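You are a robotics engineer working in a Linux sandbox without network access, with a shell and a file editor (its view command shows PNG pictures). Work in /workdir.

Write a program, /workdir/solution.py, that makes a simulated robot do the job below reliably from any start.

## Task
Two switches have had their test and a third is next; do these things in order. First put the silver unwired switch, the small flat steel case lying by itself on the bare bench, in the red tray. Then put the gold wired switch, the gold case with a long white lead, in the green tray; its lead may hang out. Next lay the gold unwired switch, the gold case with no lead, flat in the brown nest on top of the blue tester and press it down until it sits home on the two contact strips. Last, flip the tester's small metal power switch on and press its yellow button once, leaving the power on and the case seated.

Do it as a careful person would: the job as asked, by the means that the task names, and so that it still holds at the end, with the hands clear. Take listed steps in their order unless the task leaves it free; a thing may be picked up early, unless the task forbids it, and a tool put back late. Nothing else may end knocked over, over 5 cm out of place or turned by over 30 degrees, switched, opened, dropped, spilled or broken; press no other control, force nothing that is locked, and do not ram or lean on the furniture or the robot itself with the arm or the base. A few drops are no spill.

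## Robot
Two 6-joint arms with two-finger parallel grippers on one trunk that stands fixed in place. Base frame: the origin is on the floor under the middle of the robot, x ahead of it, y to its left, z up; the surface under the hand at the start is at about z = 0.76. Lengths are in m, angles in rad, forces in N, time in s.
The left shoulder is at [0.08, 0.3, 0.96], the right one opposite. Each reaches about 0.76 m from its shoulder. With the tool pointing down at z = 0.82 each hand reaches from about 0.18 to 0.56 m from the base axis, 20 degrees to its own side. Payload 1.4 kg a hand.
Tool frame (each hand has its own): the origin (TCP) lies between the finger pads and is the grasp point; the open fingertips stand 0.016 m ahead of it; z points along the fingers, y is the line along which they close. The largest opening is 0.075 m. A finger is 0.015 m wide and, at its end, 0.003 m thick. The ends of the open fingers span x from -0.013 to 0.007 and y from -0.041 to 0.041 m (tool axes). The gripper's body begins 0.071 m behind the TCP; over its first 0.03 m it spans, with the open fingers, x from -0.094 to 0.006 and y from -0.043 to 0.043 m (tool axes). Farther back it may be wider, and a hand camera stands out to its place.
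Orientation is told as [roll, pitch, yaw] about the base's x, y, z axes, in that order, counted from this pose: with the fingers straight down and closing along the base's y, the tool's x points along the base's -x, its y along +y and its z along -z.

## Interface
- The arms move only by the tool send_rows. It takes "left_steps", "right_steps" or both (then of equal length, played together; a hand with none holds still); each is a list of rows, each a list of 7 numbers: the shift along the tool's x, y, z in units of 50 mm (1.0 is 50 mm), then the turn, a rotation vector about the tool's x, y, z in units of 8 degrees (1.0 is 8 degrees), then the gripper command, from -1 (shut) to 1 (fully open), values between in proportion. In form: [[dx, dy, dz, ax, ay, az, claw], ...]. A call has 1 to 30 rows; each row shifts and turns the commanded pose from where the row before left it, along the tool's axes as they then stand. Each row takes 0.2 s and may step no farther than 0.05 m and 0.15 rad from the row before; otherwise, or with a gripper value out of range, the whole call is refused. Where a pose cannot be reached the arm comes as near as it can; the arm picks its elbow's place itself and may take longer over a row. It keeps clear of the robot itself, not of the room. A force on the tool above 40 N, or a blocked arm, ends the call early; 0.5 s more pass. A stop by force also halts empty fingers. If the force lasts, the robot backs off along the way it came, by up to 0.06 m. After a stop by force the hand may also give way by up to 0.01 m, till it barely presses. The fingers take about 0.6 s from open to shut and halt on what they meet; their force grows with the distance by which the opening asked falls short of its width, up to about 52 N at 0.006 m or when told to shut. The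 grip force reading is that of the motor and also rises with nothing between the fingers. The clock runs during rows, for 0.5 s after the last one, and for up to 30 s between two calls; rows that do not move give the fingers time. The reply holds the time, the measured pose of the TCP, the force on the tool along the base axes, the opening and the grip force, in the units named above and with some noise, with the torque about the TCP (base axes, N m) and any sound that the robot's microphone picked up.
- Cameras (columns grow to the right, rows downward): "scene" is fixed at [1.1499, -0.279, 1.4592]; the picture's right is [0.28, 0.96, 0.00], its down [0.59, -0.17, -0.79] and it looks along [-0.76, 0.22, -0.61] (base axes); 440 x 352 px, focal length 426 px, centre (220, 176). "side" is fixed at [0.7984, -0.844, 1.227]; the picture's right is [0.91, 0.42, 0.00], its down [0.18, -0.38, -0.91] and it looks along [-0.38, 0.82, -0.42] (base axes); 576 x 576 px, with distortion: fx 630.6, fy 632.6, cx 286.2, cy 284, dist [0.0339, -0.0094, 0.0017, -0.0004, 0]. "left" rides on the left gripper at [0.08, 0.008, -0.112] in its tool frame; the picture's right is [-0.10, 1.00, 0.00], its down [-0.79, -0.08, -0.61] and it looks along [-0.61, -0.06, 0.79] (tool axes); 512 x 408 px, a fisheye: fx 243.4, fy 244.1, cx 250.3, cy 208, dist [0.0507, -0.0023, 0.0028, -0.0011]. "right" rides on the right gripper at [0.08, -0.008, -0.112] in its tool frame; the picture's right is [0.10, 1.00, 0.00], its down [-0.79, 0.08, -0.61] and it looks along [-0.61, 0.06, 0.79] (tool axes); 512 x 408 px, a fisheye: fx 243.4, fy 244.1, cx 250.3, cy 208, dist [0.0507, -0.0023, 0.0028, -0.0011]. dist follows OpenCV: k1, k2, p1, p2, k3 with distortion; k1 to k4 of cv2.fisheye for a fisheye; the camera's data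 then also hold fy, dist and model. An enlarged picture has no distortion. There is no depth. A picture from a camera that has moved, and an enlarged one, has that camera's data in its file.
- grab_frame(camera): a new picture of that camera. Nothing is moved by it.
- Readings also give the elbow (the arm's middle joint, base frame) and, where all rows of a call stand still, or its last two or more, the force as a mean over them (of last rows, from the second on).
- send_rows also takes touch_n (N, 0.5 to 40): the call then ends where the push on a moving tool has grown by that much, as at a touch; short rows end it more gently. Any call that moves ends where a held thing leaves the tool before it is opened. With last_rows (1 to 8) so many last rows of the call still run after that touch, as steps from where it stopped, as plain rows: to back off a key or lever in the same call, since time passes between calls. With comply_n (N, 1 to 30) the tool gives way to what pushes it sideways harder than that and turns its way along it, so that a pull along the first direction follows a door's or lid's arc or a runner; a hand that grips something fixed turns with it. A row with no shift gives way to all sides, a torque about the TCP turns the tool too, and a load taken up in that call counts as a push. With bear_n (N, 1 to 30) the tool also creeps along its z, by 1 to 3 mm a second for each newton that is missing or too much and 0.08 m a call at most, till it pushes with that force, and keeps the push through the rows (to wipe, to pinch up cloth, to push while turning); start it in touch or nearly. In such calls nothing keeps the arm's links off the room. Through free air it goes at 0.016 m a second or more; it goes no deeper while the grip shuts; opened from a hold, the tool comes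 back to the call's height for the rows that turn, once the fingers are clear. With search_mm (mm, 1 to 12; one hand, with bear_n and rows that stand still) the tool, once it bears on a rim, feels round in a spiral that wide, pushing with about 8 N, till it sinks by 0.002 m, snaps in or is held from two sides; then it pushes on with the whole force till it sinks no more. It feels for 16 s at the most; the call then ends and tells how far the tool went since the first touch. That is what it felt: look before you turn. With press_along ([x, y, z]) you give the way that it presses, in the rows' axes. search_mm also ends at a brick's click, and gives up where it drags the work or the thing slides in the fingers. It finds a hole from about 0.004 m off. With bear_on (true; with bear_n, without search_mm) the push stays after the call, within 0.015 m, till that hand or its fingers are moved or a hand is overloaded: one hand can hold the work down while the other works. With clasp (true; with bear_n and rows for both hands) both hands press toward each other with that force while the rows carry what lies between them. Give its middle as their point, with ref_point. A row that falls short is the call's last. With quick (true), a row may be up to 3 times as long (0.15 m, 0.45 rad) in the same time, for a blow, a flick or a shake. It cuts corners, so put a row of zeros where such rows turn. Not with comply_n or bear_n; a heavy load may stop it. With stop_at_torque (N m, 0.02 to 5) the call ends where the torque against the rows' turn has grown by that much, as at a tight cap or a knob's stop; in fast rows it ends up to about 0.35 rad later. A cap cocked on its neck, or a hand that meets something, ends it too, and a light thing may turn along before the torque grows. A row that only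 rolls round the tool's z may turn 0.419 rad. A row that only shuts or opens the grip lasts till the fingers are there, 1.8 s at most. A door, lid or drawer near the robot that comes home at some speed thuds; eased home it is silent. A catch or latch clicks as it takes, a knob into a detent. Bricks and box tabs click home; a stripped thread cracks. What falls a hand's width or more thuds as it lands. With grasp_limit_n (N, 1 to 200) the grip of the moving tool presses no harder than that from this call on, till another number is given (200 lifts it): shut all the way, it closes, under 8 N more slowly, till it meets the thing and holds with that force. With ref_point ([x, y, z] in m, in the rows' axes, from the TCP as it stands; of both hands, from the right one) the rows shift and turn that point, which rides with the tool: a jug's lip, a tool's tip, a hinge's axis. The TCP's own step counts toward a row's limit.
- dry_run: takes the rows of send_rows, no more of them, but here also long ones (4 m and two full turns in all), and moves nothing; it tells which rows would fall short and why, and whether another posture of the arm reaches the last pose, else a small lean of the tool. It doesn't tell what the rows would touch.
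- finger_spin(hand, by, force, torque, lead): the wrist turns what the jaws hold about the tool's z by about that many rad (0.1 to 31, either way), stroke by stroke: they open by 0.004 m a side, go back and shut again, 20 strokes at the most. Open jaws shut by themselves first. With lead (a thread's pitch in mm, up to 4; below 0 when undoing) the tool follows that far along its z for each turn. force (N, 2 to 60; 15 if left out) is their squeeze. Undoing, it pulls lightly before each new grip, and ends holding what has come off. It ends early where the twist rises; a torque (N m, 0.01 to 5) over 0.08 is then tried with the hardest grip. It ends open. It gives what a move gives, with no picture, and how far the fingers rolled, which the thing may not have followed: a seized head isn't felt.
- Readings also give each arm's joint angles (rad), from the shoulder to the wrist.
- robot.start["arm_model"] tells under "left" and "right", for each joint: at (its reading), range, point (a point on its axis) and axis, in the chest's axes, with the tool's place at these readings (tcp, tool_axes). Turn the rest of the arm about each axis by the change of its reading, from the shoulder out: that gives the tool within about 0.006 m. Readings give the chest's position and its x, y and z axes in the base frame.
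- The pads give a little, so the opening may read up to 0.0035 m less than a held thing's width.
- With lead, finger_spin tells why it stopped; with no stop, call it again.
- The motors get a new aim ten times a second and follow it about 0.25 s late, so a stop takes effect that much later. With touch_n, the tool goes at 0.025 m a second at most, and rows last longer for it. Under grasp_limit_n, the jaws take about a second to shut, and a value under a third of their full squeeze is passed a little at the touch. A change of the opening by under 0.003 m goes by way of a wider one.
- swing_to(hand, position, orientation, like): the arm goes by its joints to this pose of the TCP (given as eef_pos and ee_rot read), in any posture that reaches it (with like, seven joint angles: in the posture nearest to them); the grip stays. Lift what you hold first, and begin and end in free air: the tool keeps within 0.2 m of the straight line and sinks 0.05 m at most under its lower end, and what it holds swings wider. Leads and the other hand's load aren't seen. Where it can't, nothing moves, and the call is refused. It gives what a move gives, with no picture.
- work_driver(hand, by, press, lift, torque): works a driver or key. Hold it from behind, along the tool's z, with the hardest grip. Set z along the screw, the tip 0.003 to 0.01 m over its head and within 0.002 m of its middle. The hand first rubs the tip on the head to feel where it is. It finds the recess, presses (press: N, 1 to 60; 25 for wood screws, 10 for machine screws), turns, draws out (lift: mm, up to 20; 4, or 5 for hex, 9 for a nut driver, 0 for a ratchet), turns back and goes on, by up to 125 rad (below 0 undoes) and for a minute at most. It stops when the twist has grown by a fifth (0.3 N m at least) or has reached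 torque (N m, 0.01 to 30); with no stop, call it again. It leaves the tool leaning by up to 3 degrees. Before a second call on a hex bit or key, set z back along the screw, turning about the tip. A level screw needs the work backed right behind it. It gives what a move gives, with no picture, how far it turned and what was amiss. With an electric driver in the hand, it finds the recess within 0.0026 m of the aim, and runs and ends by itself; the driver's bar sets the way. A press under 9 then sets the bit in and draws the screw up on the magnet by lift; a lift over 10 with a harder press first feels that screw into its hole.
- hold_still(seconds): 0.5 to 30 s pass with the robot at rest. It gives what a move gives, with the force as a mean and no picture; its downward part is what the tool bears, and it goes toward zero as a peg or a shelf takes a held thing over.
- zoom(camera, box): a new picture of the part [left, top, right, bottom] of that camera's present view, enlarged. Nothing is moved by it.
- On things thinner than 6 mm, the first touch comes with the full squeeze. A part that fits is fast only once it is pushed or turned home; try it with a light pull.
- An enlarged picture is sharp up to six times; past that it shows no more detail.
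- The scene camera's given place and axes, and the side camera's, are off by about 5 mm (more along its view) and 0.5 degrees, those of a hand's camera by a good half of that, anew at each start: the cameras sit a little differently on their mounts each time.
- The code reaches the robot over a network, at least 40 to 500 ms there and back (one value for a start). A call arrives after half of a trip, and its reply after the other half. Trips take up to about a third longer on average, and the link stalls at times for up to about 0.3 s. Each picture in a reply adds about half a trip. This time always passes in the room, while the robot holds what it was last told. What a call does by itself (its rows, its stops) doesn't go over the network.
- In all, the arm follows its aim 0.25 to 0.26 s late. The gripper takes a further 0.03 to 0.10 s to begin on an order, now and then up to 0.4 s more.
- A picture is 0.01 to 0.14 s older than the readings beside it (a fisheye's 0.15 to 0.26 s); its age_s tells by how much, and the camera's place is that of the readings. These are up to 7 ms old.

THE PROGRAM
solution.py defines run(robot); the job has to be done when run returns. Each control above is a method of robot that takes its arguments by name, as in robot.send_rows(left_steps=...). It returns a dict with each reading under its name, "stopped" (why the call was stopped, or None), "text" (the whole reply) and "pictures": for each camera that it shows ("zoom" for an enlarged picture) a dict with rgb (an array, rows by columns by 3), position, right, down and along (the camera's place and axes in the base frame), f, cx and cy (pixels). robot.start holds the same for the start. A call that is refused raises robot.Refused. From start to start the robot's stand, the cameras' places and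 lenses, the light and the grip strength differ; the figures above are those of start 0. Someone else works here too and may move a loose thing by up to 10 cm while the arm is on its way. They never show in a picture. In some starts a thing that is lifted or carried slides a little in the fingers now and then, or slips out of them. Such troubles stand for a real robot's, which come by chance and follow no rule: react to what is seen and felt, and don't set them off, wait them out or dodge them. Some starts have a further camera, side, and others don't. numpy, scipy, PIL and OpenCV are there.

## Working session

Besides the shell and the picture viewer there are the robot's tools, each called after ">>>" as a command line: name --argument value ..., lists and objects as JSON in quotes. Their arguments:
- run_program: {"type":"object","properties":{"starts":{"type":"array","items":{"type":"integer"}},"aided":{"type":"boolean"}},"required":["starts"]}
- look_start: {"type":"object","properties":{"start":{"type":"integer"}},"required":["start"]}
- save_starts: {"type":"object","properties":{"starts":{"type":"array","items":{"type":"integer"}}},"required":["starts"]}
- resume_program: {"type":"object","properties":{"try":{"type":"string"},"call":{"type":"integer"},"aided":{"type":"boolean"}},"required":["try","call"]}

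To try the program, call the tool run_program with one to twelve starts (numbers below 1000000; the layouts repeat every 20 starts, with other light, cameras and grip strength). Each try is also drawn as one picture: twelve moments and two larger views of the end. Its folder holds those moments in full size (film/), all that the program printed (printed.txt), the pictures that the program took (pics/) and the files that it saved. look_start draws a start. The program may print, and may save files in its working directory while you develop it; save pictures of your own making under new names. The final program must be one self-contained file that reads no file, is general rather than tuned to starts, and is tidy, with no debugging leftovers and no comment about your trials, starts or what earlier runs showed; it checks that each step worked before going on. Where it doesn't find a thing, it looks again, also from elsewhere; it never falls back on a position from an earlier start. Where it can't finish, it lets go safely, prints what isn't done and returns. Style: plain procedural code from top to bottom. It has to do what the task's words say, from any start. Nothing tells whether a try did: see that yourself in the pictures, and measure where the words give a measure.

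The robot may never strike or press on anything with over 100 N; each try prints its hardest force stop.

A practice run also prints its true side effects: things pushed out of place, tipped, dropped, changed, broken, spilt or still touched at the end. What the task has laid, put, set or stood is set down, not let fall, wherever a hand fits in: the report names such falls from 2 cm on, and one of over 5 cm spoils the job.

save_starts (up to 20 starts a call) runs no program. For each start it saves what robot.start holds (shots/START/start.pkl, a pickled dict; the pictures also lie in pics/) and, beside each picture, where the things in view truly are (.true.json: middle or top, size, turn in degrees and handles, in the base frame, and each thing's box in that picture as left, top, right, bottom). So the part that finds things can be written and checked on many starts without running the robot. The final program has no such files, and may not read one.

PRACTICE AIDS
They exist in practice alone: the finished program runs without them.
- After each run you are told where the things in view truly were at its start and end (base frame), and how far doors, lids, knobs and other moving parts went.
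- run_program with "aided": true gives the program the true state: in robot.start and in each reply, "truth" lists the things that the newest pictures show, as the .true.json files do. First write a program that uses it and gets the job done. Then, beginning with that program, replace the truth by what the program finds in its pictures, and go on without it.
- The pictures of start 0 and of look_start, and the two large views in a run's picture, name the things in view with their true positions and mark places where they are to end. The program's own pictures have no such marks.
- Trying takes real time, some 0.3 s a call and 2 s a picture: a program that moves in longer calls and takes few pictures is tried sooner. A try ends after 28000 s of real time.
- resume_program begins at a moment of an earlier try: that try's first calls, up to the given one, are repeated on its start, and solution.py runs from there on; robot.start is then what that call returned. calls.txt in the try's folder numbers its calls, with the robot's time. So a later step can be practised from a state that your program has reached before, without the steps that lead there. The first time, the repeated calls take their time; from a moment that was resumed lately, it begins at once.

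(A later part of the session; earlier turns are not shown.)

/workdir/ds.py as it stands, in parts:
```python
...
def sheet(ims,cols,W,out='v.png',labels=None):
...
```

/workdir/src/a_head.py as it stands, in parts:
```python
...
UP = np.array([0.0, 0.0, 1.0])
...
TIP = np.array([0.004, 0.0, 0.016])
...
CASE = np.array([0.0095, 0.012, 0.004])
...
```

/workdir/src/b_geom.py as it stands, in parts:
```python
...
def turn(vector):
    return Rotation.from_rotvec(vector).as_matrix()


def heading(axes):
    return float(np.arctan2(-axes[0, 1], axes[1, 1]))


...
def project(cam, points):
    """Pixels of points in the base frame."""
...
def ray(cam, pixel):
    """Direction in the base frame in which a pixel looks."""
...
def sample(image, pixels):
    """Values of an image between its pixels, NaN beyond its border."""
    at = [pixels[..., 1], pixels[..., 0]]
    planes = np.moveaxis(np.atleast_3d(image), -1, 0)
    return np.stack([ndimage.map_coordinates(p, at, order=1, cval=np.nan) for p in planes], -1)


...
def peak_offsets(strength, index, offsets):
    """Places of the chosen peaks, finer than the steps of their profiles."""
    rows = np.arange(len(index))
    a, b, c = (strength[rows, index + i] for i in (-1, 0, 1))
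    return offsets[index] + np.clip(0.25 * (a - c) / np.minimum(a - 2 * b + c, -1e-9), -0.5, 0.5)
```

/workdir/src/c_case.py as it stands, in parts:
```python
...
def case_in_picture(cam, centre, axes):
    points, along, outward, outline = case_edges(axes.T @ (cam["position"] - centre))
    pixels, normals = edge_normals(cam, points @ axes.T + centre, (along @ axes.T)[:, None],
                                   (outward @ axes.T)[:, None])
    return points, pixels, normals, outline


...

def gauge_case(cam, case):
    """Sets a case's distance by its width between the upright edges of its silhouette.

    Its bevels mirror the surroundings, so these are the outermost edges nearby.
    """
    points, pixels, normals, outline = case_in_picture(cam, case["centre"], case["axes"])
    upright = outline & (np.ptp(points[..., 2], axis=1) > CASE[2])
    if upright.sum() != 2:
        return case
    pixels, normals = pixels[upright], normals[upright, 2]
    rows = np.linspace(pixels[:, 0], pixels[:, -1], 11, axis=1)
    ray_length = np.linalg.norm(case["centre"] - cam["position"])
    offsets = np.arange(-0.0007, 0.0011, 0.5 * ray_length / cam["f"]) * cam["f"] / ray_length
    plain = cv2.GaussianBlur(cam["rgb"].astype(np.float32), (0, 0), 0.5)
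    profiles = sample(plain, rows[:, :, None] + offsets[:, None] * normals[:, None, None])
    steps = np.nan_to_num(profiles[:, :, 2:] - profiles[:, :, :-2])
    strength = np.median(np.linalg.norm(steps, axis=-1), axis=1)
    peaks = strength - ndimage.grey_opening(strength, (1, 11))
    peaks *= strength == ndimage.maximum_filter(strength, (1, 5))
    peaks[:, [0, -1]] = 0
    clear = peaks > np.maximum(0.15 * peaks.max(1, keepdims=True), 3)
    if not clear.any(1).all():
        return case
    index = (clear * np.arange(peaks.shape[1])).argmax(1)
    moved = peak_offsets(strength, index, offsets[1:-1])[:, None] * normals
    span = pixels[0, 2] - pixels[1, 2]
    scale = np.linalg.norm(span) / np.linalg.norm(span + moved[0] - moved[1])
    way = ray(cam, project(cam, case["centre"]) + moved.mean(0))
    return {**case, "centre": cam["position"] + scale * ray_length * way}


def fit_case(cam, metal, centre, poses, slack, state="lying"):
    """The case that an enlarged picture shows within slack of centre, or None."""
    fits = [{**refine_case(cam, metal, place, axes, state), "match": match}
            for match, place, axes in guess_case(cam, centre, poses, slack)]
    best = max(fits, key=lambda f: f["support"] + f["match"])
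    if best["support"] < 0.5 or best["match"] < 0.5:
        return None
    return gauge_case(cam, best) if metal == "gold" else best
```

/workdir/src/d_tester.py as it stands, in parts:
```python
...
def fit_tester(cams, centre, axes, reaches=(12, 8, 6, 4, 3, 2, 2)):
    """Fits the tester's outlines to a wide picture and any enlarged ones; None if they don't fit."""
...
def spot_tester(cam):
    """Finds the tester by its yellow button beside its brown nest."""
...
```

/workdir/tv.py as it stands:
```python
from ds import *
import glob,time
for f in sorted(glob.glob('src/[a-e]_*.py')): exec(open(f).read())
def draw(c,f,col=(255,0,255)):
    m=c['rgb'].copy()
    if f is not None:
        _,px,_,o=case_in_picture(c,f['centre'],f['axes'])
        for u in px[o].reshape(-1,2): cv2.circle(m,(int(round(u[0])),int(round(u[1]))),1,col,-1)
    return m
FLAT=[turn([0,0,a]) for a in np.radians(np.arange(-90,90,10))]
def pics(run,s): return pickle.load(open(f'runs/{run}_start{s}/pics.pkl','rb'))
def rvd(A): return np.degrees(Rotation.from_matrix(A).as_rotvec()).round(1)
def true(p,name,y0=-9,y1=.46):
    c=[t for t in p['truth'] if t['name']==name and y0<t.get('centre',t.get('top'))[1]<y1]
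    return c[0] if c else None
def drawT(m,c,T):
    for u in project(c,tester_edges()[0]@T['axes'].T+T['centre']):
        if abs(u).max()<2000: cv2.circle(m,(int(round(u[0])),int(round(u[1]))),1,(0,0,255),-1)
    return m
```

>>> run_program --starts '[1,2]' --aided true

```text
start 1: the program ran to its end; ended at 156 s after 114 calls; force stops 0; side effects: spare is still touched; spare doesn't lie flat; picture: runs/008_start1/film.png
truly, at the start (base frame, m): unwired switch middle [0.55, -0.13, 0.764], turned -90.0 degrees; red parts tray top [0.43, -0.05, 0.763], turned -90.0 degrees; wired switch middle [0.57, -0.24, 0.764], turned -90.0 degrees; green parts tray top [0.43, -0.3, 0.763], turned -90.0 degrees; unwired switch middle [0.51, 0.33, 0.764], turned -90.0 degrees; tester nest top [0.65, 0.332, 0.83], turned -90.0 degrees; tester power switch middle [0.643, 0.207, 0.839], turned to -18.0 degrees (shut -18.0, open 18.0); test button middle [0.647, 0.26, 0.827], slid to -0.0 (shut 0.0, open 0.004); parts tray middle [0.43, -0.3, 0.78], turned -90.0 degrees; parts tray middle [0.43, -0.05, 0.78], turned -90.0 degrees; cooling fan switch middle [0.66, -0.086, 0.852], turned to -18.0 degrees (shut -18.0, open 18.0); switch lead middle [0.699, -0.141, 0.812]; wired switch middle [0.464, 0.649, 0.843], turned -47.0 degrees; heat dial middle [0.664, -0.031, 0.845], turned to 0.0 degrees (shut 0.0, open 180.0); switch bunch middle [0.623, 0.63, 0.789], turned -90.0 degrees; switch bunch middle [0.686, 0.582, 0.805], turned -90.0 degrees
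truly, at the end (base frame, m): unwired switch middle [0.55, -0.13, 0.764], turned -90.0 degrees; red parts tray top [0.43, -0.05, 0.763], turned -90.0 degrees; wired switch middle [0.57, -0.24, 0.764], turned -90.0 degrees; green parts tray top [0.43, -0.3, 0.763], turned -90.0 degrees; unwired switch middle [0.652, 0.331, 0.838], turned -90.0 degrees; tester nest top [0.65, 0.332, 0.83], turned -90.0 degrees; tester power switch middle [0.643, 0.207, 0.839], turned to -18.0 degrees (shut -18.0, open 18.0); test button middle [0.647, 0.26, 0.827], slid to -0.0 (shut 0.0, open 0.004); parts tray middle [0.43, -0.3, 0.78], turned -90.0 degrees; switch bunch middle [0.686, 0.582, 0.805], turned -90.0 degrees; parts tray middle [0.43, -0.05, 0.78], turned -90.0 degrees; switch bunch middle [0.829, 0.535, 0.782], turned -90.0 degrees; switch bunch middle [0.623, 0.63, 0.789], turned -90.0 degrees; switch bunch middle [0.735, 0.607, 0.784], turned -90.0 degrees; white sleeve bunch middle [0.69, 0.629, 0.828], turned -91.0 degrees; white sleeve bunch middle [0.625, 0.658, 0.822], turned -87.0 degrees
truly, parts that move: tester power switch turns from -18 (shut) to 18 (open) degrees: -18 at the start, -18 to -18 on the way, -18 at the end; test button slides from 0 (shut) to 4 (open) mm: -0 at the start, -0 to -0 on the way, -0 at the end; cooling fan switch turns from -18 (shut) to 18 (open) degrees: -18 at the start, -18 to -18 on the way, -18 at the end; heat dial turns from 0 (shut) to 180 (open) degrees: 0 at the start, 0 to 0 on the way, 0 at the end
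eft", spot, newtons)
    ~~~~~~~~~~^^^^^^^^^^^^^^^^^^^^^^^
  File "solution.py", line 898, in g
    try: r=f(*a,**k)
           ~^^^^^^^^
  File "solution.py", line 605, in lower_onto
    short = creep(hand, point, -UP, np.array([-0.45 * STEP * borne, 0, 0]))
  File "solution.py", line 588, in creep
    shift(hand, by)
    ~~~~~^^^^^^^^^^
  File "solution.py", line 551, in shift
    raise Amiss(f"the {hand} hand was stopped: {STATE['reading']['stopped']}")
<run_path>.Amiss: the left hand was stopped: stopped in row 3 (left hand): the arm was blocked; the commanded pose is now the measured one

start 2: the program ran to its end; ended at 106 s after 96 calls; force stops 1, the hardest at 46 N; side effects: none; picture: runs/008_start2/film.png
truly, at the start (base frame, m): unwired switch middle [0.5, -0.13, 0.764], turned -90.0 degrees; red parts tray top [0.38, -0.05, 0.763], turned -90.0 degrees; wired switch middle [0.52, -0.24, 0.764], turned -90.0 degrees; green parts tray top [0.38, -0.3, 0.763], turned -90.0 degrees; unwired switch middle [0.46, 0.33, 0.764], turned -90.0 degrees; tester nest top [0.6, 0.332, 0.83], turned -90.0 degrees; tester power switch middle [0.593, 0.207, 0.839], turned to -18.0 degrees (shut -18.0, open 18.0); test button middle [0.597, 0.26, 0.827], slid to -0.0 (shut 0.0, open 0.004); parts tray middle [0.38, -0.3, 0.78], turned -90.0 degrees; parts tray middle [0.38, -0.05, 0.78], turned -90.0 degrees; cooling fan switch middle [0.61, -0.086, 0.852], turned to -18.0 degrees (shut -18.0, open 18.0); switch lead middle [0.649, -0.141, 0.812]; heat dial middle [0.614, -0.031, 0.845], turned to 0.0 degrees (shut 0.0, open 180.0); wired switch middle [0.414, 0.649, 0.843], turned -47.0 degrees; switch bunch middle [0.636, 0.582,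 0.805], turned -90.0 degrees; switch bunch middle [0.573, 0.63, 0.789], turned -90.0 degrees
truly, at the end (base frame, m): unwired switch middle [0.5, -0.13, 0.764], turned -90.0 degrees; red parts tray top [0.38, -0.05, 0.763], turned -90.0 degrees; wired switch middle [0.52, -0.24, 0.764], turned -90.0 degrees; green parts tray top [0.38, -0.3, 0.763], turned -90.0 degrees; unwired switch middle [0.603, 0.332, 0.834], turned -90.0 degrees; tester nest top [0.6, 0.332, 0.83], turned -90.0 degrees; tester power switch middle [0.593, 0.207, 0.839], turned to -18.0 degrees (shut -18.0, open 18.0); test button middle [0.597, 0.26, 0.827], slid to -0.0 (shut 0.0, open 0.004); parts tray middle [0.38, -0.3, 0.78], turned -90.0 degrees; switch bunch middle [0.636, 0.582, 0.805], turned -90.0 degrees; parts tray middle [0.38, -0.05, 0.78], turned -90.0 degrees; switch bunch middle [0.779, 0.535, 0.782], turned -90.0 degrees; switch bunch middle [0.685, 0.607, 0.784], turned -90.0 degrees; switch bunch middle [0.573, 0.63, 0.789], turned -90.0 degrees; cooling fan switch middle [0.61, -0.086, 0.852], turned to -18.0 degrees (shut -18.0, open 18.0); white sleeve bunch middle [0.64, 0.629, 0.828], turned -91.0 degrees
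truly, parts that move: tester power switch turns from -18 (shut) to 18 (open) degrees: -18 at the start, -18 to -18 on the way, -18 at the end; test button slides from 0 (shut) to 4 (open) mm: -0 at the start, -0 to -0 on the way, -0 at the end; cooling fan switch turns from -18 (shut) to 18 (open) degrees: -18 at the start, -18 to -18 on the way, -18 at the end; heat dial turns from 0 (shut) to 180 (open) degrees: 0 at the start, 0 to 0 on the way, 0 at the end
File "solution.py", line 797, in lay_in_nest
    rise("left", goal[2] + 0.03)
    ~~~~^^^^^^^^^^^^^^^^^^^^^^^^
  File "solution.py", line 577, in rise
    shift(hand, UP * (z + 0.008 - tips(hand)[2]), pace=0.015)
    ~~~~~^^^^^^^^^^^^^^^^^^^^^^^^^^^^^^^^^^^^^^^^^^^^^^^^^^^^
  File "solution.py", line 551, in shift
    raise Amiss(f"the {hand} hand was stopped: {STATE['reading']['stopped']}")
<run_path>.Amiss: the left hand was stopped: stopped in row 5 (left hand): the force on the tool passed its limit at 46 N (the readings are from after the stop); the commanded pose is now the measured one
```

```bash
cd /workdir && for s in 2 1; do echo == $s; grep -v "^> see_t\|^= see_t\|^> aim\|zoom #" runs/008_start$s/dev.txt | awk '/> lay_in_nest/{f=1} f' | grep -v "File\|\^\|~~" | sed 's/unw\[5[05]0.*wir\[[^]]*\] y-90 t0//; s/switch=-18.0 button=-0.0//' | tail -n $((s==2?42:75)) | cut -c1-140; done
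```

```text
== 2
  70 grab_frame #18  unw[603, 331, 849] y-90 t1 
= aim_at_nest [[610.4 332.4 832.6] <[597.2 336.4 828.3] [ 0.1 -0.1 -0.6] support=0.65>]
  71 l t=75.5 p=[588.5 333.2 859.4] r=[ -1.4 -34.5   0. ] F=[ 0.4 -0.6 -3.2] w=22.8 
  72 l t=76.9 p=[589.8 333.7 883. ] r=[ -1.3 -35.   -0.1] F=[-1.2 -0.6 -2.6] w=22.8 
= fit_case <[592.5 336.1 876. ] [-0.   0.4 -0.7] support=0.99 match=0.86>
  74 grab_frame #20  unw[598, 331, 876] y-90 t1 
= aim_at_nest [[601.4 333.7 825.5] <[597.6 336.2 829.6] [ 0.  -0.2 -0.6] support=0.77>]
  75 l t=78.7 p=[597.3 334.1 892.8] r=[ -1.2 -36.3  -0.1] F=[-5.3 -0.5 -1.1] w=22.8 
  76 l t=79.9 p=[596.7 334.2 887.7] r=[ -1.  -35.9  -0.4] F=[-0.9 -0.3  1.6] w=22.8 
  77 l t=81.1 p=[593.6 334.  873.3] r=[ -1.1 -35.7  -0.4] F=[-0.7 -0.2  2. ] w=22.8 
  78 l t=82.3 p=[594.7 333.9 869. ] r=[ -1.1 -35.7  -0.4] F=[ 0.9 -0.2  1.9] w=22.8 
  79 l t=83.5 p=[594.9 333.8 865.4] r=[ -1.1 -35.7  -0.5] F=[-0.  -0.5  1.8] w=22.8 
  80 l t=84.7 p=[594.4 334.2 860.8] r=[ -1.1 -35.7  -0.5] F=[-0.  0.  2.] w=22.8 
= fit_case <[597.3 336.2 853.9] [ 0.1 -0.4 -0.9] support=1.00 match=0.87>
  82 grab_frame #22  unw[603, 332, 854] y-90 t0 
= aim_at_nest [[601.1 333.6 824.4] <[597.3 335.7 828.6] [ 0.1 -0.1 -0.6] support=0.76>]
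  83 l t=86.5 p=[595.1 334.  857.1] r=[ -1.  -35.7  -0.5] F=[ 0.3 -0.   1.9] w=22.8 
  84 l t=87.7 p=[593.9 333.4 853.3] r=[ -1.1 -35.7  -0.5] F=[0.  0.  1.9] w=22.8 
= fit_case <[599.8 335.2 845.4] [ 0.1 -0.  -1. ] support=1.00 match=0.86>
  86 grab_frame #24  unw[602, 332, 847] y-90 t0 
= aim_at_nest [[598.3 333.3 825.3] <[597.5 335.2 828.5] [ 0.1 -0.1 -0.7] support=0.68>]
  87 l t=89.4 p=[592.1 333.3 848.2] r=[ -1.1 -35.6  -0.5] F=[0.7 0.2 1.5] w=22.8 
> lower_onto left [598.3 333.3 825.3]
  88 l t=90.6 p=[591.9 333.2 845.2] r=[ -1.  -35.7  -0.5] F=[ 1.1 -0.3  1.8] w=22.8 
  89 l t=91.8 p=[592.4 333.2 841. ] r=[ -1.  -35.7  -0.5] F=[0.9 0.  2. ] w=22.8 
  90 l t=93.0 p=[593.3 334.  840.1] r=[ -1.  -36.1  -0.5] F=[-0.  -0.3  2.2] w=22.8 
  91 l t=94.2 p=[594.1 333.5 839.7] r=[ -0.9 -36.9  -0.6] F=[4.4 0.1 4.5] w=22.8 
  92 l t=95.4 p=[594.1 333.3 840.1] r=[ -1.  -36.3  -0.6] F=[-6.6 -0.5  1. ] w=22.8 
  93 l t=101.4 p=[594.2 333.3 840.2] r=[ -1.2 -36.1  -0.5] F=[-6.2 -0.7  1.2] w=23.6 
  94 l t=102.9 p=[594.4 333.5 842.1] r=[ -1.4 -34.5  -0.3] F=[ -2.9  -0.6 -12.9] w=23.7 
  95 l t=104.5 p=[593.9 333.5 844.6] r=[ -1.6 -32.6  -0.2] F=[  0.5  -0.3 -25.2] w=24.3 
  96 l t=106.0 p=[594.2 334.5 843.7] r=[ -1.8 -31.    0. ] F=[  0.7  -1.7 -35.9] w=24.2 stopped in row 5 (left hand): the force on the tool 
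! lay_in_nest the left hand was stopped: stopped in row 5 (left hand): the force on the tool passed its limit at 46 N (the readings are from
Traceback (most recent call last):
<run_path>.Amiss: the left hand was stopped: stopped in row 5 (left hand): the force on the tool passed its limit at 46 N (the readings are 

== 1
= fit_case <[646.  331.1 848.8] [-0.   0.7 -6.7] support=1.00 match=0.86>
  61 grab_frame #18  unw[651, 332, 849] y-90 t1 
= aim_at_nest [[651.6 330.6 829.5] <[647.8 330.3 828.5] [ 0.2 -0.1 -6.5] support=0.66>]
  62 l t=78.6 p=[644.2 332.2 861.1] r=[  9.1 -36.5 -10.7] F=[-1.1 -0.   0.7] w=22.9 
  63 l t=79.9 p=[646.7 331.2 862. ] r=[  9.2 -37.1 -10.8] F=[-3.5  0.1  0.7] w=22.9 
  64 l t=81.3 p=[646.9 332.  859.9] r=[  9.3 -37.4 -10.8] F=[ 2.5 -0.1  1.9] w=22.9 
  65 l t=82.7 p=[644.8 331.8 853.1] r=[  9.2 -37.2 -10.8] F=[ 3.6 -0.1  1.7] w=22.9 
  66 l t=84.1 p=[644.8 331.1 850.7] r=[  9.3 -37.3 -10.8] F=[0.5 0.1 1.4] w=22.9 
> lower_onto left [651.6 330.6 829.5]
  67 l t=85.5 p=[645.8 330.9 850.3] r=[  9.4 -37.6 -10.9] F=[-0.1  0.   2.3] w=22.9 
  68 l t=86.8 p=[643.9 331.3 845. ] r=[  9.3 -37.5 -10.8] F=[-0.3 -0.5  1.3] w=22.9 
  69 l t=88.2 p=[645.  331.4 844.6] r=[  9.4 -37.7 -10.9] F=[-1.2 -0.6  2.8] w=22.9 
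  70 l t=89.6 p=[645.  331.8 844.3] r=[  9.5 -38.  -10.9] F=[ 3.9 -0.2  5.1] w=22.9 
  71 l t=91.0 p=[644.9 331.6 844.8] r=[  9.4 -37.7 -10.9] F=[-9.4 -0.2  0.4] w=22.9 
  72 l t=97.2 p=[645.1 330.9 844.9] r=[  9.3 -37.7 -10.8] F=[-6.  -0.2  1.5] w=24.1 
  73 l t=98.6 p=[645.1 330.9 845. ] r=[  9.3 -37.7 -10.8] F=[-5.8 -0.4  1.3] w=24.1 
  74 l t=100.3 p=[644.9 331.5 847. ] r=[  9.  -36.6 -10.5] F=[ -6.4  -0.3 -11.6] w=24.1 
  75 l t=102.1 p=[645.3 331.6 849.3] r=[  8.6 -34.7 -10.3] F=[ -5.   -0.1 -20.4] w=24.1 
  76 l t=103.9 p=[645.  331.7 851. ] r=[  8.  -32.3 -10. ] F=[ -3.8  -0.1 -28.7] w=24.2 
= lay_in_nest <[647.8 330.3 828.5] [ 0.2 -0.1 -6.5] support=0.66>
> see_seated <[647.8 330.3 828.5] [ 0.2 -0.1 -6.5] support=0.66>
  78 grab_frame #20  unw[653, 332, 834] y-90 t0 
= fit_case <[638.1 333.  841.9] [ -1.6  -1.1 -10.1] support=0.85 match=0.85>
= see_seated [<[638.1 333.  841.9] [ -1.6  -1.1 -10.1] support=0.85 match=0.85> False <[646.6 330.4 833.4] [-0.2 -0.1 -6.5] support=0.68>]
> press_on <[646.6 330.4 833.4] [-0.2 -0.1 -6.5] support=0.68> [0. 0. 8.] 15
  79 l t=106.7 p=[631.9 331.7 986.7] r=[ 10.1 -40.1 -11.2] F=[-8.1 -0.5 -3.2] w=23.0 
  80 l t=108.7 p=[642.6 331.1 904.3] r=[  9.1 -37.1 -10.4] F=[2. 0. 2.] w=23.0 
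  81 l t=110.1 p=[639.  330.5 892.1] r=[  8.5 -35.2 -10.1] F=[-4.7 -0.1 -0.4] w=23.0 
  82 grab_frame #21  unw[646, 331, 880] y-90 t3 
  83 l t=112.0 p=[644.8 330.6 880.4] r=[  8.7 -35.8 -10.2] F=[-0.3 -0.   2.5] w=23.0 
> lower_onto left [647.7 329.3 835.9] 15
  84 l t=113.3 p=[641.  330.5 871. ] r=[  8.5 -35.2 -10.1] F=[4.9 0.3 1.5] w=23.0 
  85 l t=114.7 p=[641.4 329.9 869.2] r=[  8.6 -35.3 -10.2] F=[1.6 0.2 1.5] w=23.0 
  86 l t=116.1 p=[641.1 330.1 865.5] r=[  8.6 -35.4 -10.2] F=[3.  0.4 1.5] w=23.0 
  87 l t=117.6 p=[641.3 330.4 863.5] r=[  8.6 -35.6 -10.2] F=[0.3 0.4 1.6] w=23.0 
  88 l t=119.0 p=[640.4 330.1 859.3] r=[  8.6 -35.6 -10.2] F=[ 1.5 -0.2  1.6] w=23.0 
  89 l t=120.4 p=[641.3 329.9 854.8] r=[  8.6 -35.5 -10.2] F=[-1.9  0.2  1.5] w=23.0 
  90 l t=121.8 p=[642.2 330.2 852.7] r=[  8.6 -35.7 -10.3] F=[ 0.5 -0.1  2.1] w=23.0 
  91 l t=123.2 p=[641.1 329.9 847. ] r=[  8.6 -35.5 -10.2] F=[1.7 0.2 2.2] w=23.0 
  92 l t=124.6 p=[642.5 330.4 846.7] r=[  8.7 -35.9 -10.2] F=[0.6 0.4 3. ] w=23.0 
  93 l t=126.0 p=[642.3 330.2 846.4] r=[  8.9 -36.6 -10.3] F=[5.4 0.4 5. ] w=23.0 
  94 l t=127.3 p=[642.  330.1 846.3] r=[  9.1 -37.5 -10.5] F=[5.9 0.5 4.8] w=23.0 
  95 l t=128.7 p=[642.  329.7 846. ] r=[  9.3 -38.2 -10.6] F=[ 5.1 -0.   5.9] w=23.0 
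  96 l t=130.2 p=[641.5 330.1 845.7] r=[  9.5 -39.  -10.7] F=[4.4 0.3 5.6] w=23.0 
  97 l t=131.5 p=[641.5 330.3 845.3] r=[  9.7 -39.7 -10.8] F=[4.1 0.2 6.2] w=23.0 
  98 l t=132.9 p=[641.2 330.2 845. ] r=[  9.9 -40.6 -10.9] F=[4.9 0.3 6.4] w=23.0 
  99 l t=134.3 p=[640.4 330.1 844.8] r=[ 10.2 -41.4 -11.1] F=[ 3.9 -0.3  6.8] w=23.0 
  100 l t=135.7 p=[640.2 330.  844.5] r=[ 10.3 -42.1 -11.2] F=[3.8 0.2 7. ] w=23.0 
  101 l t=137.2 p=[640.1 330.  844.1] r=[ 10.5 -42.8 -11.4] F=[ 3.4 -0.   7.6] w=23.0 
  102 l t=138.5 p=[639.8 330.4 843.8] r=[ 10.7 -43.5 -11.5] F=[ 2.9 -0.1  7.6] w=23.0 
  103 l t=139.9 p=[639.6 330.1 843.6] r=[ 10.9 -44.2 -11.6] F=[2.4 0.1 8.4] w=23.0 
  104 l t=141.3 p=[639.2 329.8 843.3] r=[ 11.1 -44.9 -11.8] F=[ 2.4 -0.1  9.1] w=23.0 
  105 l t=142.7 p=[638.9 330.1 843.1] r=[ 11.3 -45.5 -11.9] F=[ 1.9 -0.1  9.2] w=23.0 
  106 l t=144.1 p=[638.9 329.7 842.7] r=[ 11.4 -46.2 -12.1] F=[ 1.7 -0.1 10. ] w=23.0 
  107 l t=145.5 p=[638.7 329.5 842.5] r=[ 11.6 -46.9 -12.2] F=[1.6 0.4 9.8] w=23.0 
  108 l t=146.9 p=[638.2 330.  842. ] r=[ 11.8 -47.7 -12.4] F=[ 1.9 -0.1 10.4] w=23.0 
  109 l t=148.3 p=[638.  330.  841.7] r=[ 12.  -48.3 -12.5] F=[ 1.   0.1 10.8] w=23.0 
  110 l t=149.7 p=[637.9 329.7 841.5] r=[ 12.2 -49.  -12.7] F=[-0.4  0.  12. ] w=23.0 
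  111 l t=151.1 p=[637.6 330.2 841.2] r=[ 12.4 -49.7 -12.9] F=[-0.2 -0.1 12. ] w=23.0 
  112 l t=152.5 p=[637.5 330.2 840.9] r=[ 12.6 -50.4 -13. ] F=[ 0.4 -0.5 11.8] w=23.0 
  113 l t=153.9 p=[637.7 330.  840.5] r=[ 12.9 -51.1 -13.3] F=[-0.8  0.  13.3] w=23.0 
  114 l t=155.8 p=[643.  330.5 846.8] r=[ 14.2 -53.5 -14.4] F=[-0.7 -0.5 12.9] w=23.0 stopped in row 3 (left hand): the arm was blocked; the
! lower_onto the left hand was stopped: stopped in row 3 (left hand): the arm was blocked; the commanded pose is now the measured one
! press_on the left hand was stopped: stopped in row 3 (left hand): the arm was blocked; the commanded pose is now the measured one
Traceback (most recent call last):
<run_path>.Amiss: the left hand was stopped: stopped in row 3 (left hand): the arm was blocked; the commanded pose is now the measured one
```

```bash
cd /workdir && cat > t9.py <<'E'
from tv import *
ims=[]
for s,ii in ((2,(17,19,21,23)),(1,(13,15))):
  P=pics('008',s)
  for i in ii:
    z=P[i]['cam']; p,R=P[i]['pose']
    sq=turn(UP*heading(R)); f=fit_case(z,'gold',p+R@TIP+CASE[2]*UP,[sq@turn([0,t,0]) for t in(-.15,0,.15)],.01,'held')
    u,v=project(z,f['centre']).astype(int)
    m=draw(z,f)[v-90:v+70,u-135:u+135].astype(float); ims.append((255*(m/255)**.7).astype(np.uint8))
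sheet(ims,2,675)
E
python3 t9.py
```

```text
(no output)
```

View /workdir/v.png

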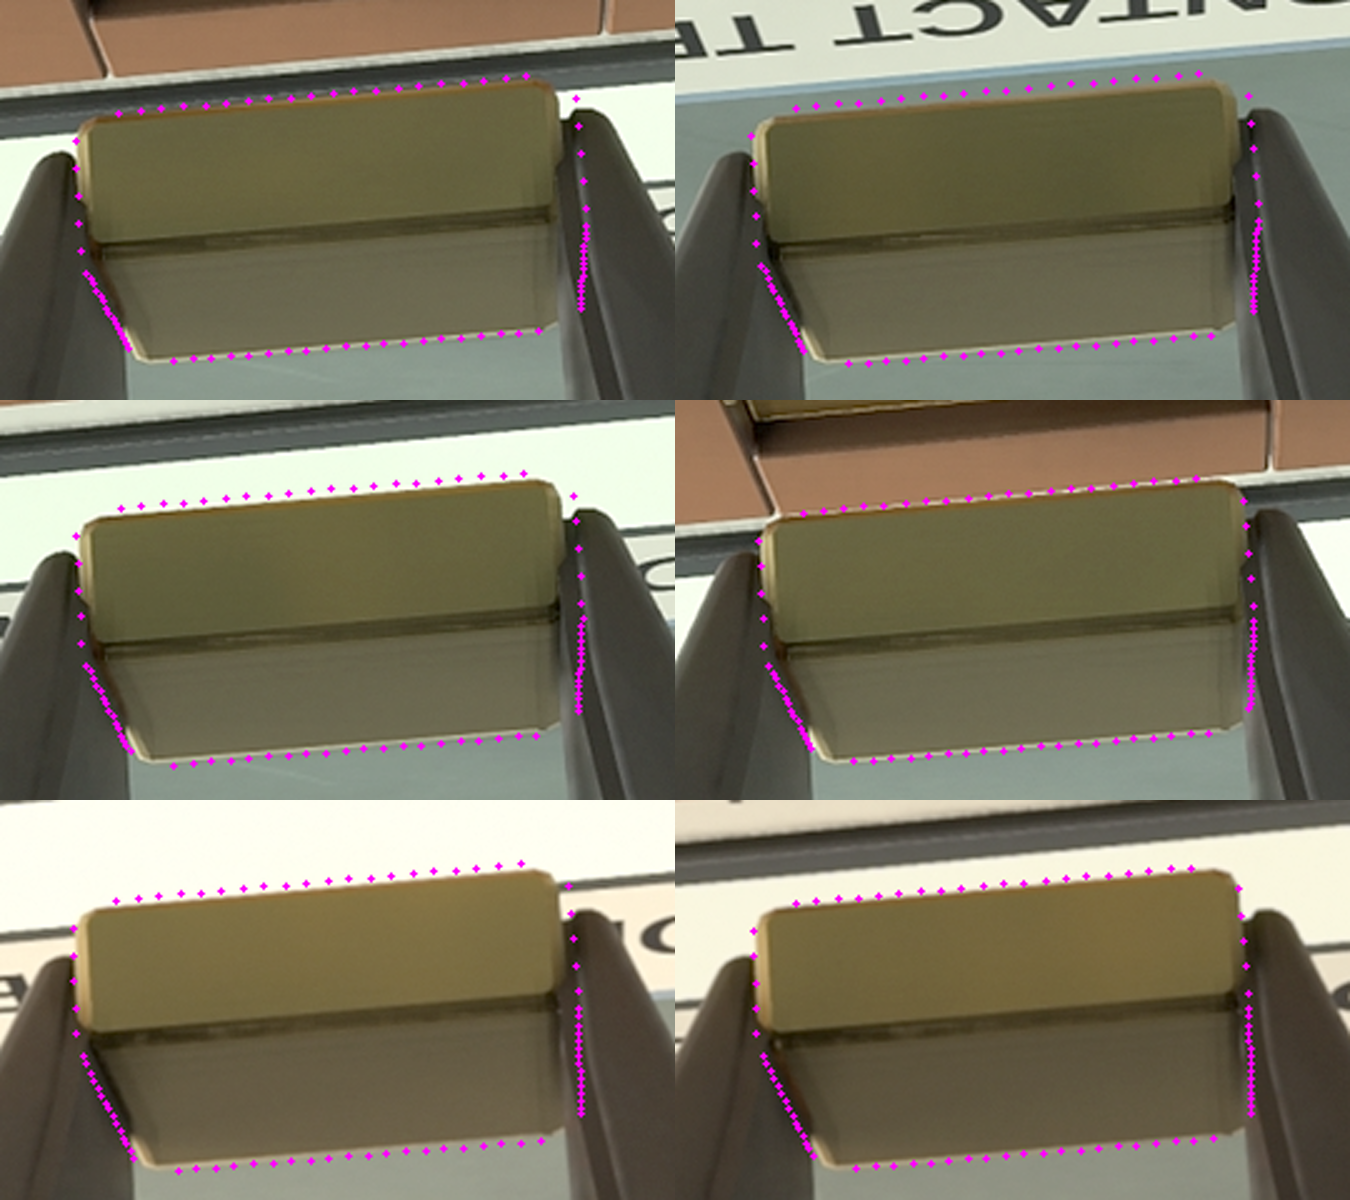

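```bash
cd /workdir && python3 - <<'E'
s=open('src/c_case.py').read()
a=s.index("def gauge_case"); b=s.index("def fit_case")
s=s[:a]+'''def gauge_case(cam, case):
    """Sets a gold case's distance by its width between the upright edges of its silhouette.

    Its bevels mirror the surroundings, so these are the outermost edges with gold inside.
    """
    points, pixels, normals, outline = case_in_picture(cam, case["centre"], case["axes"])
    upright = outline & (np.ptp(points[..., 2], axis=1) > CASE[2])
    if upright.sum() != 2:
        return case
    pixels, normals = pixels[upright], normals[upright, 2]
    rows = np.linspace(pixels[:, 0], pixels[:, -1], 11, axis=1)
    distance = np.linalg.norm(case["centre"] - cam["position"])
    offsets = np.arange(*np.array([-0.0016, 0.0014]) * cam["f"] / distance, 0.5)
    plain = cv2.GaussianBlur(cam["rgb"].astype(np.float32), (0, 0), 0.5)
    profiles = np.nan_to_num(sample(plain, rows[:, :, None]
                                    + offsets[:, None] * normals[:, None, None]))
    yellow = np.median(np.log((profiles[..., 1] + 8) / (profiles[..., 2] + 8)), axis=1)
    yellow -= yellow.min(1, keepdims=True)
    inside = np.roll(yellow > 0.3 * yellow.max(1, keepdims=True), 3, axis=1)[:, 1:-1]
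    strength = np.median(np.linalg.norm(profiles[:, :, 2:] - profiles[:, :, :-2], axis=-1), axis=1)
    peaks = strength - ndimage.grey_opening(strength, (1, 11))
    peaks *= inside & (strength == ndimage.maximum_filter(strength, (1, 5)))
    peaks[:, :3] = peaks[:, -3:] = 0
    clear = peaks > np.maximum(0.15 * peaks.max(1, keepdims=True), 3)
    if not clear.any(1).all():
        return case
    index = (clear * np.arange(peaks.shape[1])).argmax(1)
    moved = peak_offsets(strength, index, offsets[1:-1])[:, None] * normals
    span = pixels[0, 2] - pixels[1, 2]
    scale = np.linalg.norm(span) / np.linalg.norm(span + moved[0] - moved[1])
    way = ray(cam, project(cam, case["centre"]) + moved.mean(0))
    return {**case, "centre": cam["position"] + scale * distance * way}


'''+s[b:]
open('src/c_case.py','w').write(s)
E
cat > t7.py <<'E'
from tv import *
import sys
for run,s in [a.split(':') for a in sys.argv[1:]]:
  P=pics(run,s); T=None; o=[]
  for i in range(5,len(P)-1):
    z,r=P[i]['cam'],P[i+1]['cam']
    if z.get('model')=='fisheye' or r.get('model')!='fisheye' or P[i+1]['n']!=P[i]['n']+1: continue
    tc=true(P[i+1],'unwired switch',.1); tn=true(P[i+1],'tester nest')
    if not tc or not tn: continue
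    p,R=P[i]['pose']; N=np.array(tn['top']); d=np.array(tc['centre'])-N
    if d[2]<.008: continue
    T=spot_tester(r) or T
    if T is None: continue
    B=fit_tester([r,z],T['centre'],T['axes'])
    sq=turn(UP*heading(R)); f=fit_case(z,'gold',p+R@TIP+CASE[2]*UP,[sq@turn([0,t,0]) for t in(-.15,0,.15)],.01,'held')
    e=1000*(B['axes'].T@(f['centre']-B['centre'])-d) if f else np.full(3,99.)
    o.append(f"#{i}h{d[2]*1000:.0f}:{e[0]:.1f},{e[1]:.1f},{e[2]:.1f}")
  print(run,s,' '.join(o))
E
python3 t7.py 006:1 006:2 008:1 008:2
```

```text
006 1 #7h35:0.3,1.2,0.0 #9h20:0.5,0.6,0.5 #11h11:7.9,-0.1,-1.9 #13h37:-0.4,0.4,-0.0 #15h21:3.4,-0.2,-1.7 #17h12:-0.4,-0.2,-0.4 #19h31:3.8,0.5,-1.8 #21h21:4.2,0.2,-1.2 #23h11:3.3,0.2,-0.7 #25h33:-0.2,-0.1,0.2 #27h23:4.3,0.3,-1.0 #29h13:0.2,1.1,-0.1 #31h28:0.8,-0.0,-0.2 #33h22:-0.4,0.1,-0.1 #35h11:-0.4,0.1,0.0
006 2 #7h49:-0.0,0.4,-0.7 #9h22:3.3,-0.2,-1.8 #11h10:0.4,-0.4,-0.1 #13h38:0.0,0.3,0.2 #15h23:3.5,0.5,-1.6 #17h11:0.1,0.4,-0.1 #19h38:0.5,0.1,-0.0 #21h23:3.9,0.7,-0.8 #23h11:3.9,-0.2,-0.7 #27h36:0.6,0.3,-0.2 #29h23:3.8,-0.0,-1.0 #31h12:-7.9,1.8,3.3 #33h40:-0.1,-0.2,-0.1 #35h22:3.4,0.2,-1.7 #37h10:3.6,0.3,-0.8
008 1 #7h41:0.3,0.8,-0.2 #9h23:0.1,0.2,-0.3 #11h18:-0.1,0.3,0.5 #13h32:-2.2,-0.1,0.6 #15h25:3.8,0.3,-0.9 #17h19:-0.3,0.2,0.3
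008 2 #7h52:0.3,-0.5,-0.6 #9h27:0.4,-0.3,-0.4 #11h17:-0.2,-0.3,0.5 #13h31:0.9,0.2,-0.3 #15h25:-0.1,-0.0,-0.2 #17h19:-3.0,0.2,0.5 #19h46:0.1,0.4,-0.7 #21h24:0.3,0.1,0.3 #23h17:0.4,0.1,-0.1
```

```bash
cd /workdir && cat > t9.py <<'E'
from tv import *
gauge_case=lambda c,f:f
W=700;H=110;rowsim=[]
for run,s,i in (('006',1,15),('006',1,19),('006',2,9),('006',2,7),('008',2,17),('008',2,21),('008',1,13),('008',1,15),('008',2,5)):
    P=pics(run,s); cam=P[i]['cam']; p,R=P[i]['pose']
    sq=turn(UP*heading(R)); case=fit_case(cam,'gold',p+R@TIP+CASE[2]*UP,[sq@turn([0,t,0]) for t in(-.15,0,.15)],.01,'held')
    points, pixels, normals, outline = case_in_picture(cam, case["centre"], case["axes"])
    upright = outline & (np.ptp(points[..., 2], axis=1) > CASE[2])
    pixels, normals = pixels[upright], normals[upright, 2]
    rows = np.linspace(pixels[:, 0], pixels[:, -1], 11, axis=1)
    offsets=np.arange(-12,14,.5)
    plain = cv2.GaussianBlur(cam["rgb"].astype(np.float32), (0, 0), 0.5)
    pr = np.nan_to_num(sample(plain, rows[:, :, None]+ offsets[:, None] * normals[:, None, None]))
    y=np.median(np.log((pr[...,1]+8)/(pr[...,2]+8)),1); st=np.median(np.linalg.norm(pr[:, :, 2:] - pr[:, :, :-2], axis=-1), axis=1)
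    two=[]
    for k in range(2):
        m=cv2.resize((255*(pr[k]/255)**.7).astype(np.uint8),(520,H),interpolation=cv2.INTER_NEAREST)
        cv2.polylines(m,[np.c_[np.arange(52)*10+5,H-10-y[k]*130].astype(np.int32)],False,(255,0,255),1)
        cv2.polylines(m,[np.c_[np.arange(1,51)*10+5,H-2-st[k]*.8].astype(np.int32)],False,(0,255,255),1)
        cv2.line(m,(245,0),(245,8),(255,0,0),2); two.append(np.pad(m,((2,2),(4,4),(0,0))))
    rowsim.append(np.hstack(two))
cv2.imwrite('v.png',np.vstack(rowsim)[...,::-1])
E
python3 t9.py
```

```text
(no output)
```

View /workdir/v.png

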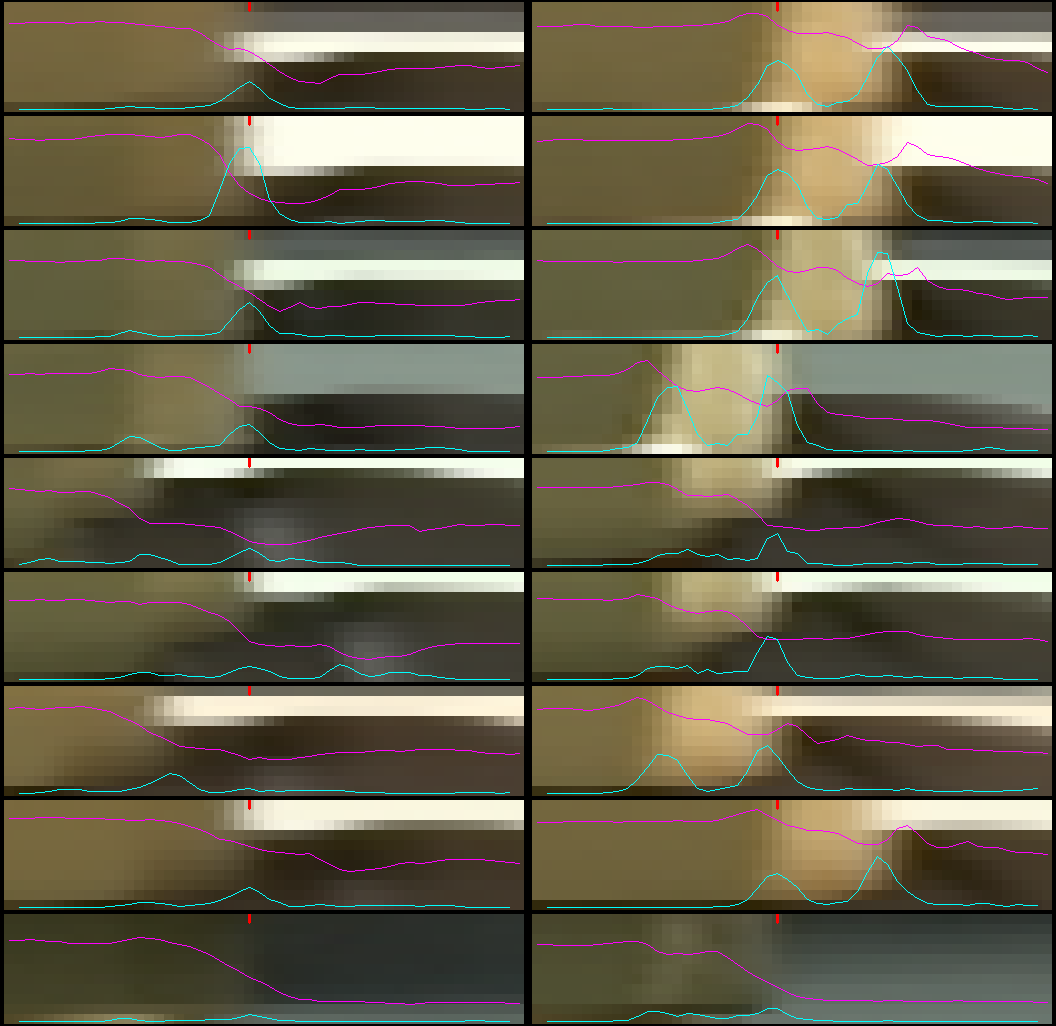

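```bash
cd /workdir && python3 - <<'E'
s=open('src/c_case.py').read()
s=s.replace('''    rows = np.linspace(pixels[:, 0], pixels[:, -1], 11, axis=1)
''','''    rows = np.linspace(pixels[:, 0], pixels[:, 2], 7, axis=1)
''')
s=s.replace('''    yellow = np.median(np.log((profiles[..., 1] + 8) / (profiles[..., 2] + 8)), axis=1)
    yellow -= yellow.min(1, keepdims=True)
    inside = np.roll(yellow > 0.3 * yellow.max(1, keepdims=True), 3, axis=1)[:, 1:-1]
''','''    yellow = np.median(profiles[..., 1] - profiles[..., 2], axis=1)
    yellow -= yellow[:, -8:].mean(1, keepdims=True)
    inside = np.roll(yellow > 0.4 * yellow[:, :4].mean(1, keepdims=True), 4, axis=1)[:, 1:-1]
''')
open('src/c_case.py','w').write(s)
E
python3 t7.py 006:1 006:2 008:1 008:2
```

```text
006 1 #7h35:-2.2,1.6,1.0 #9h20:0.5,0.5,0.5 #11h11:-0.4,0.5,1.3 #13h37:0.2,0.3,-0.3 #15h21:-0.4,-0.3,-0.4 #17h12:-0.4,-0.2,-0.4 #19h31:0.4,0.4,-0.5 #21h21:0.5,0.1,0.1 #23h11:-0.7,0.1,0.7 #25h33:0.3,-0.1,0.0 #27h23:0.8,0.2,0.3 #29h13:0.6,0.3,-0.3 #31h28:1.0,-0.1,-0.2 #33h22:-0.3,0.1,-0.2 #35h11:-0.2,0.1,-0.1
006 2 #7h49:-0.2,0.4,-0.6 #9h22:-0.3,-0.4,-0.5 #11h10:2.3,-1.1,-0.8 #13h38:0.5,0.3,0.0 #15h23:0.1,0.4,-0.5 #17h11:4.8,-0.2,-1.7 #19h38:-1.1,0.4,0.6 #21h23:0.7,0.5,0.2 #23h11:0.4,-0.4,0.4 #27h36:1.1,0.3,-0.4 #29h23:0.7,-0.2,0.0 #31h12:-10.9,1.6,4.2 #33h40:0.4,-0.2,-0.2 #35h22:0.1,0.1,-0.6 #37h10:3.9,-0.5,-0.9
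008 1 #7h41:0.2,0.8,-0.2 #9h23:0.0,0.1,-0.3 #11h18:0.1,0.2,0.4 #13h32:0.2,-0.6,-0.3 #15h25:-0.0,0.2,0.6 #17h19:-0.3,0.2,0.3
008 2 #7h52:0.1,-0.4,-0.5 #9h27:-0.0,-0.3,-0.2 #11h17:-0.1,-0.3,0.5 #13h31:0.3,0.3,-0.1 #15h25:0.0,-0.0,-0.2 #17h19:0.1,-0.2,-0.5 #19h46:0.1,0.4,-0.7 #21h24:0.1,0.1,0.3 #23h17:0.2,0.1,-0.1
```

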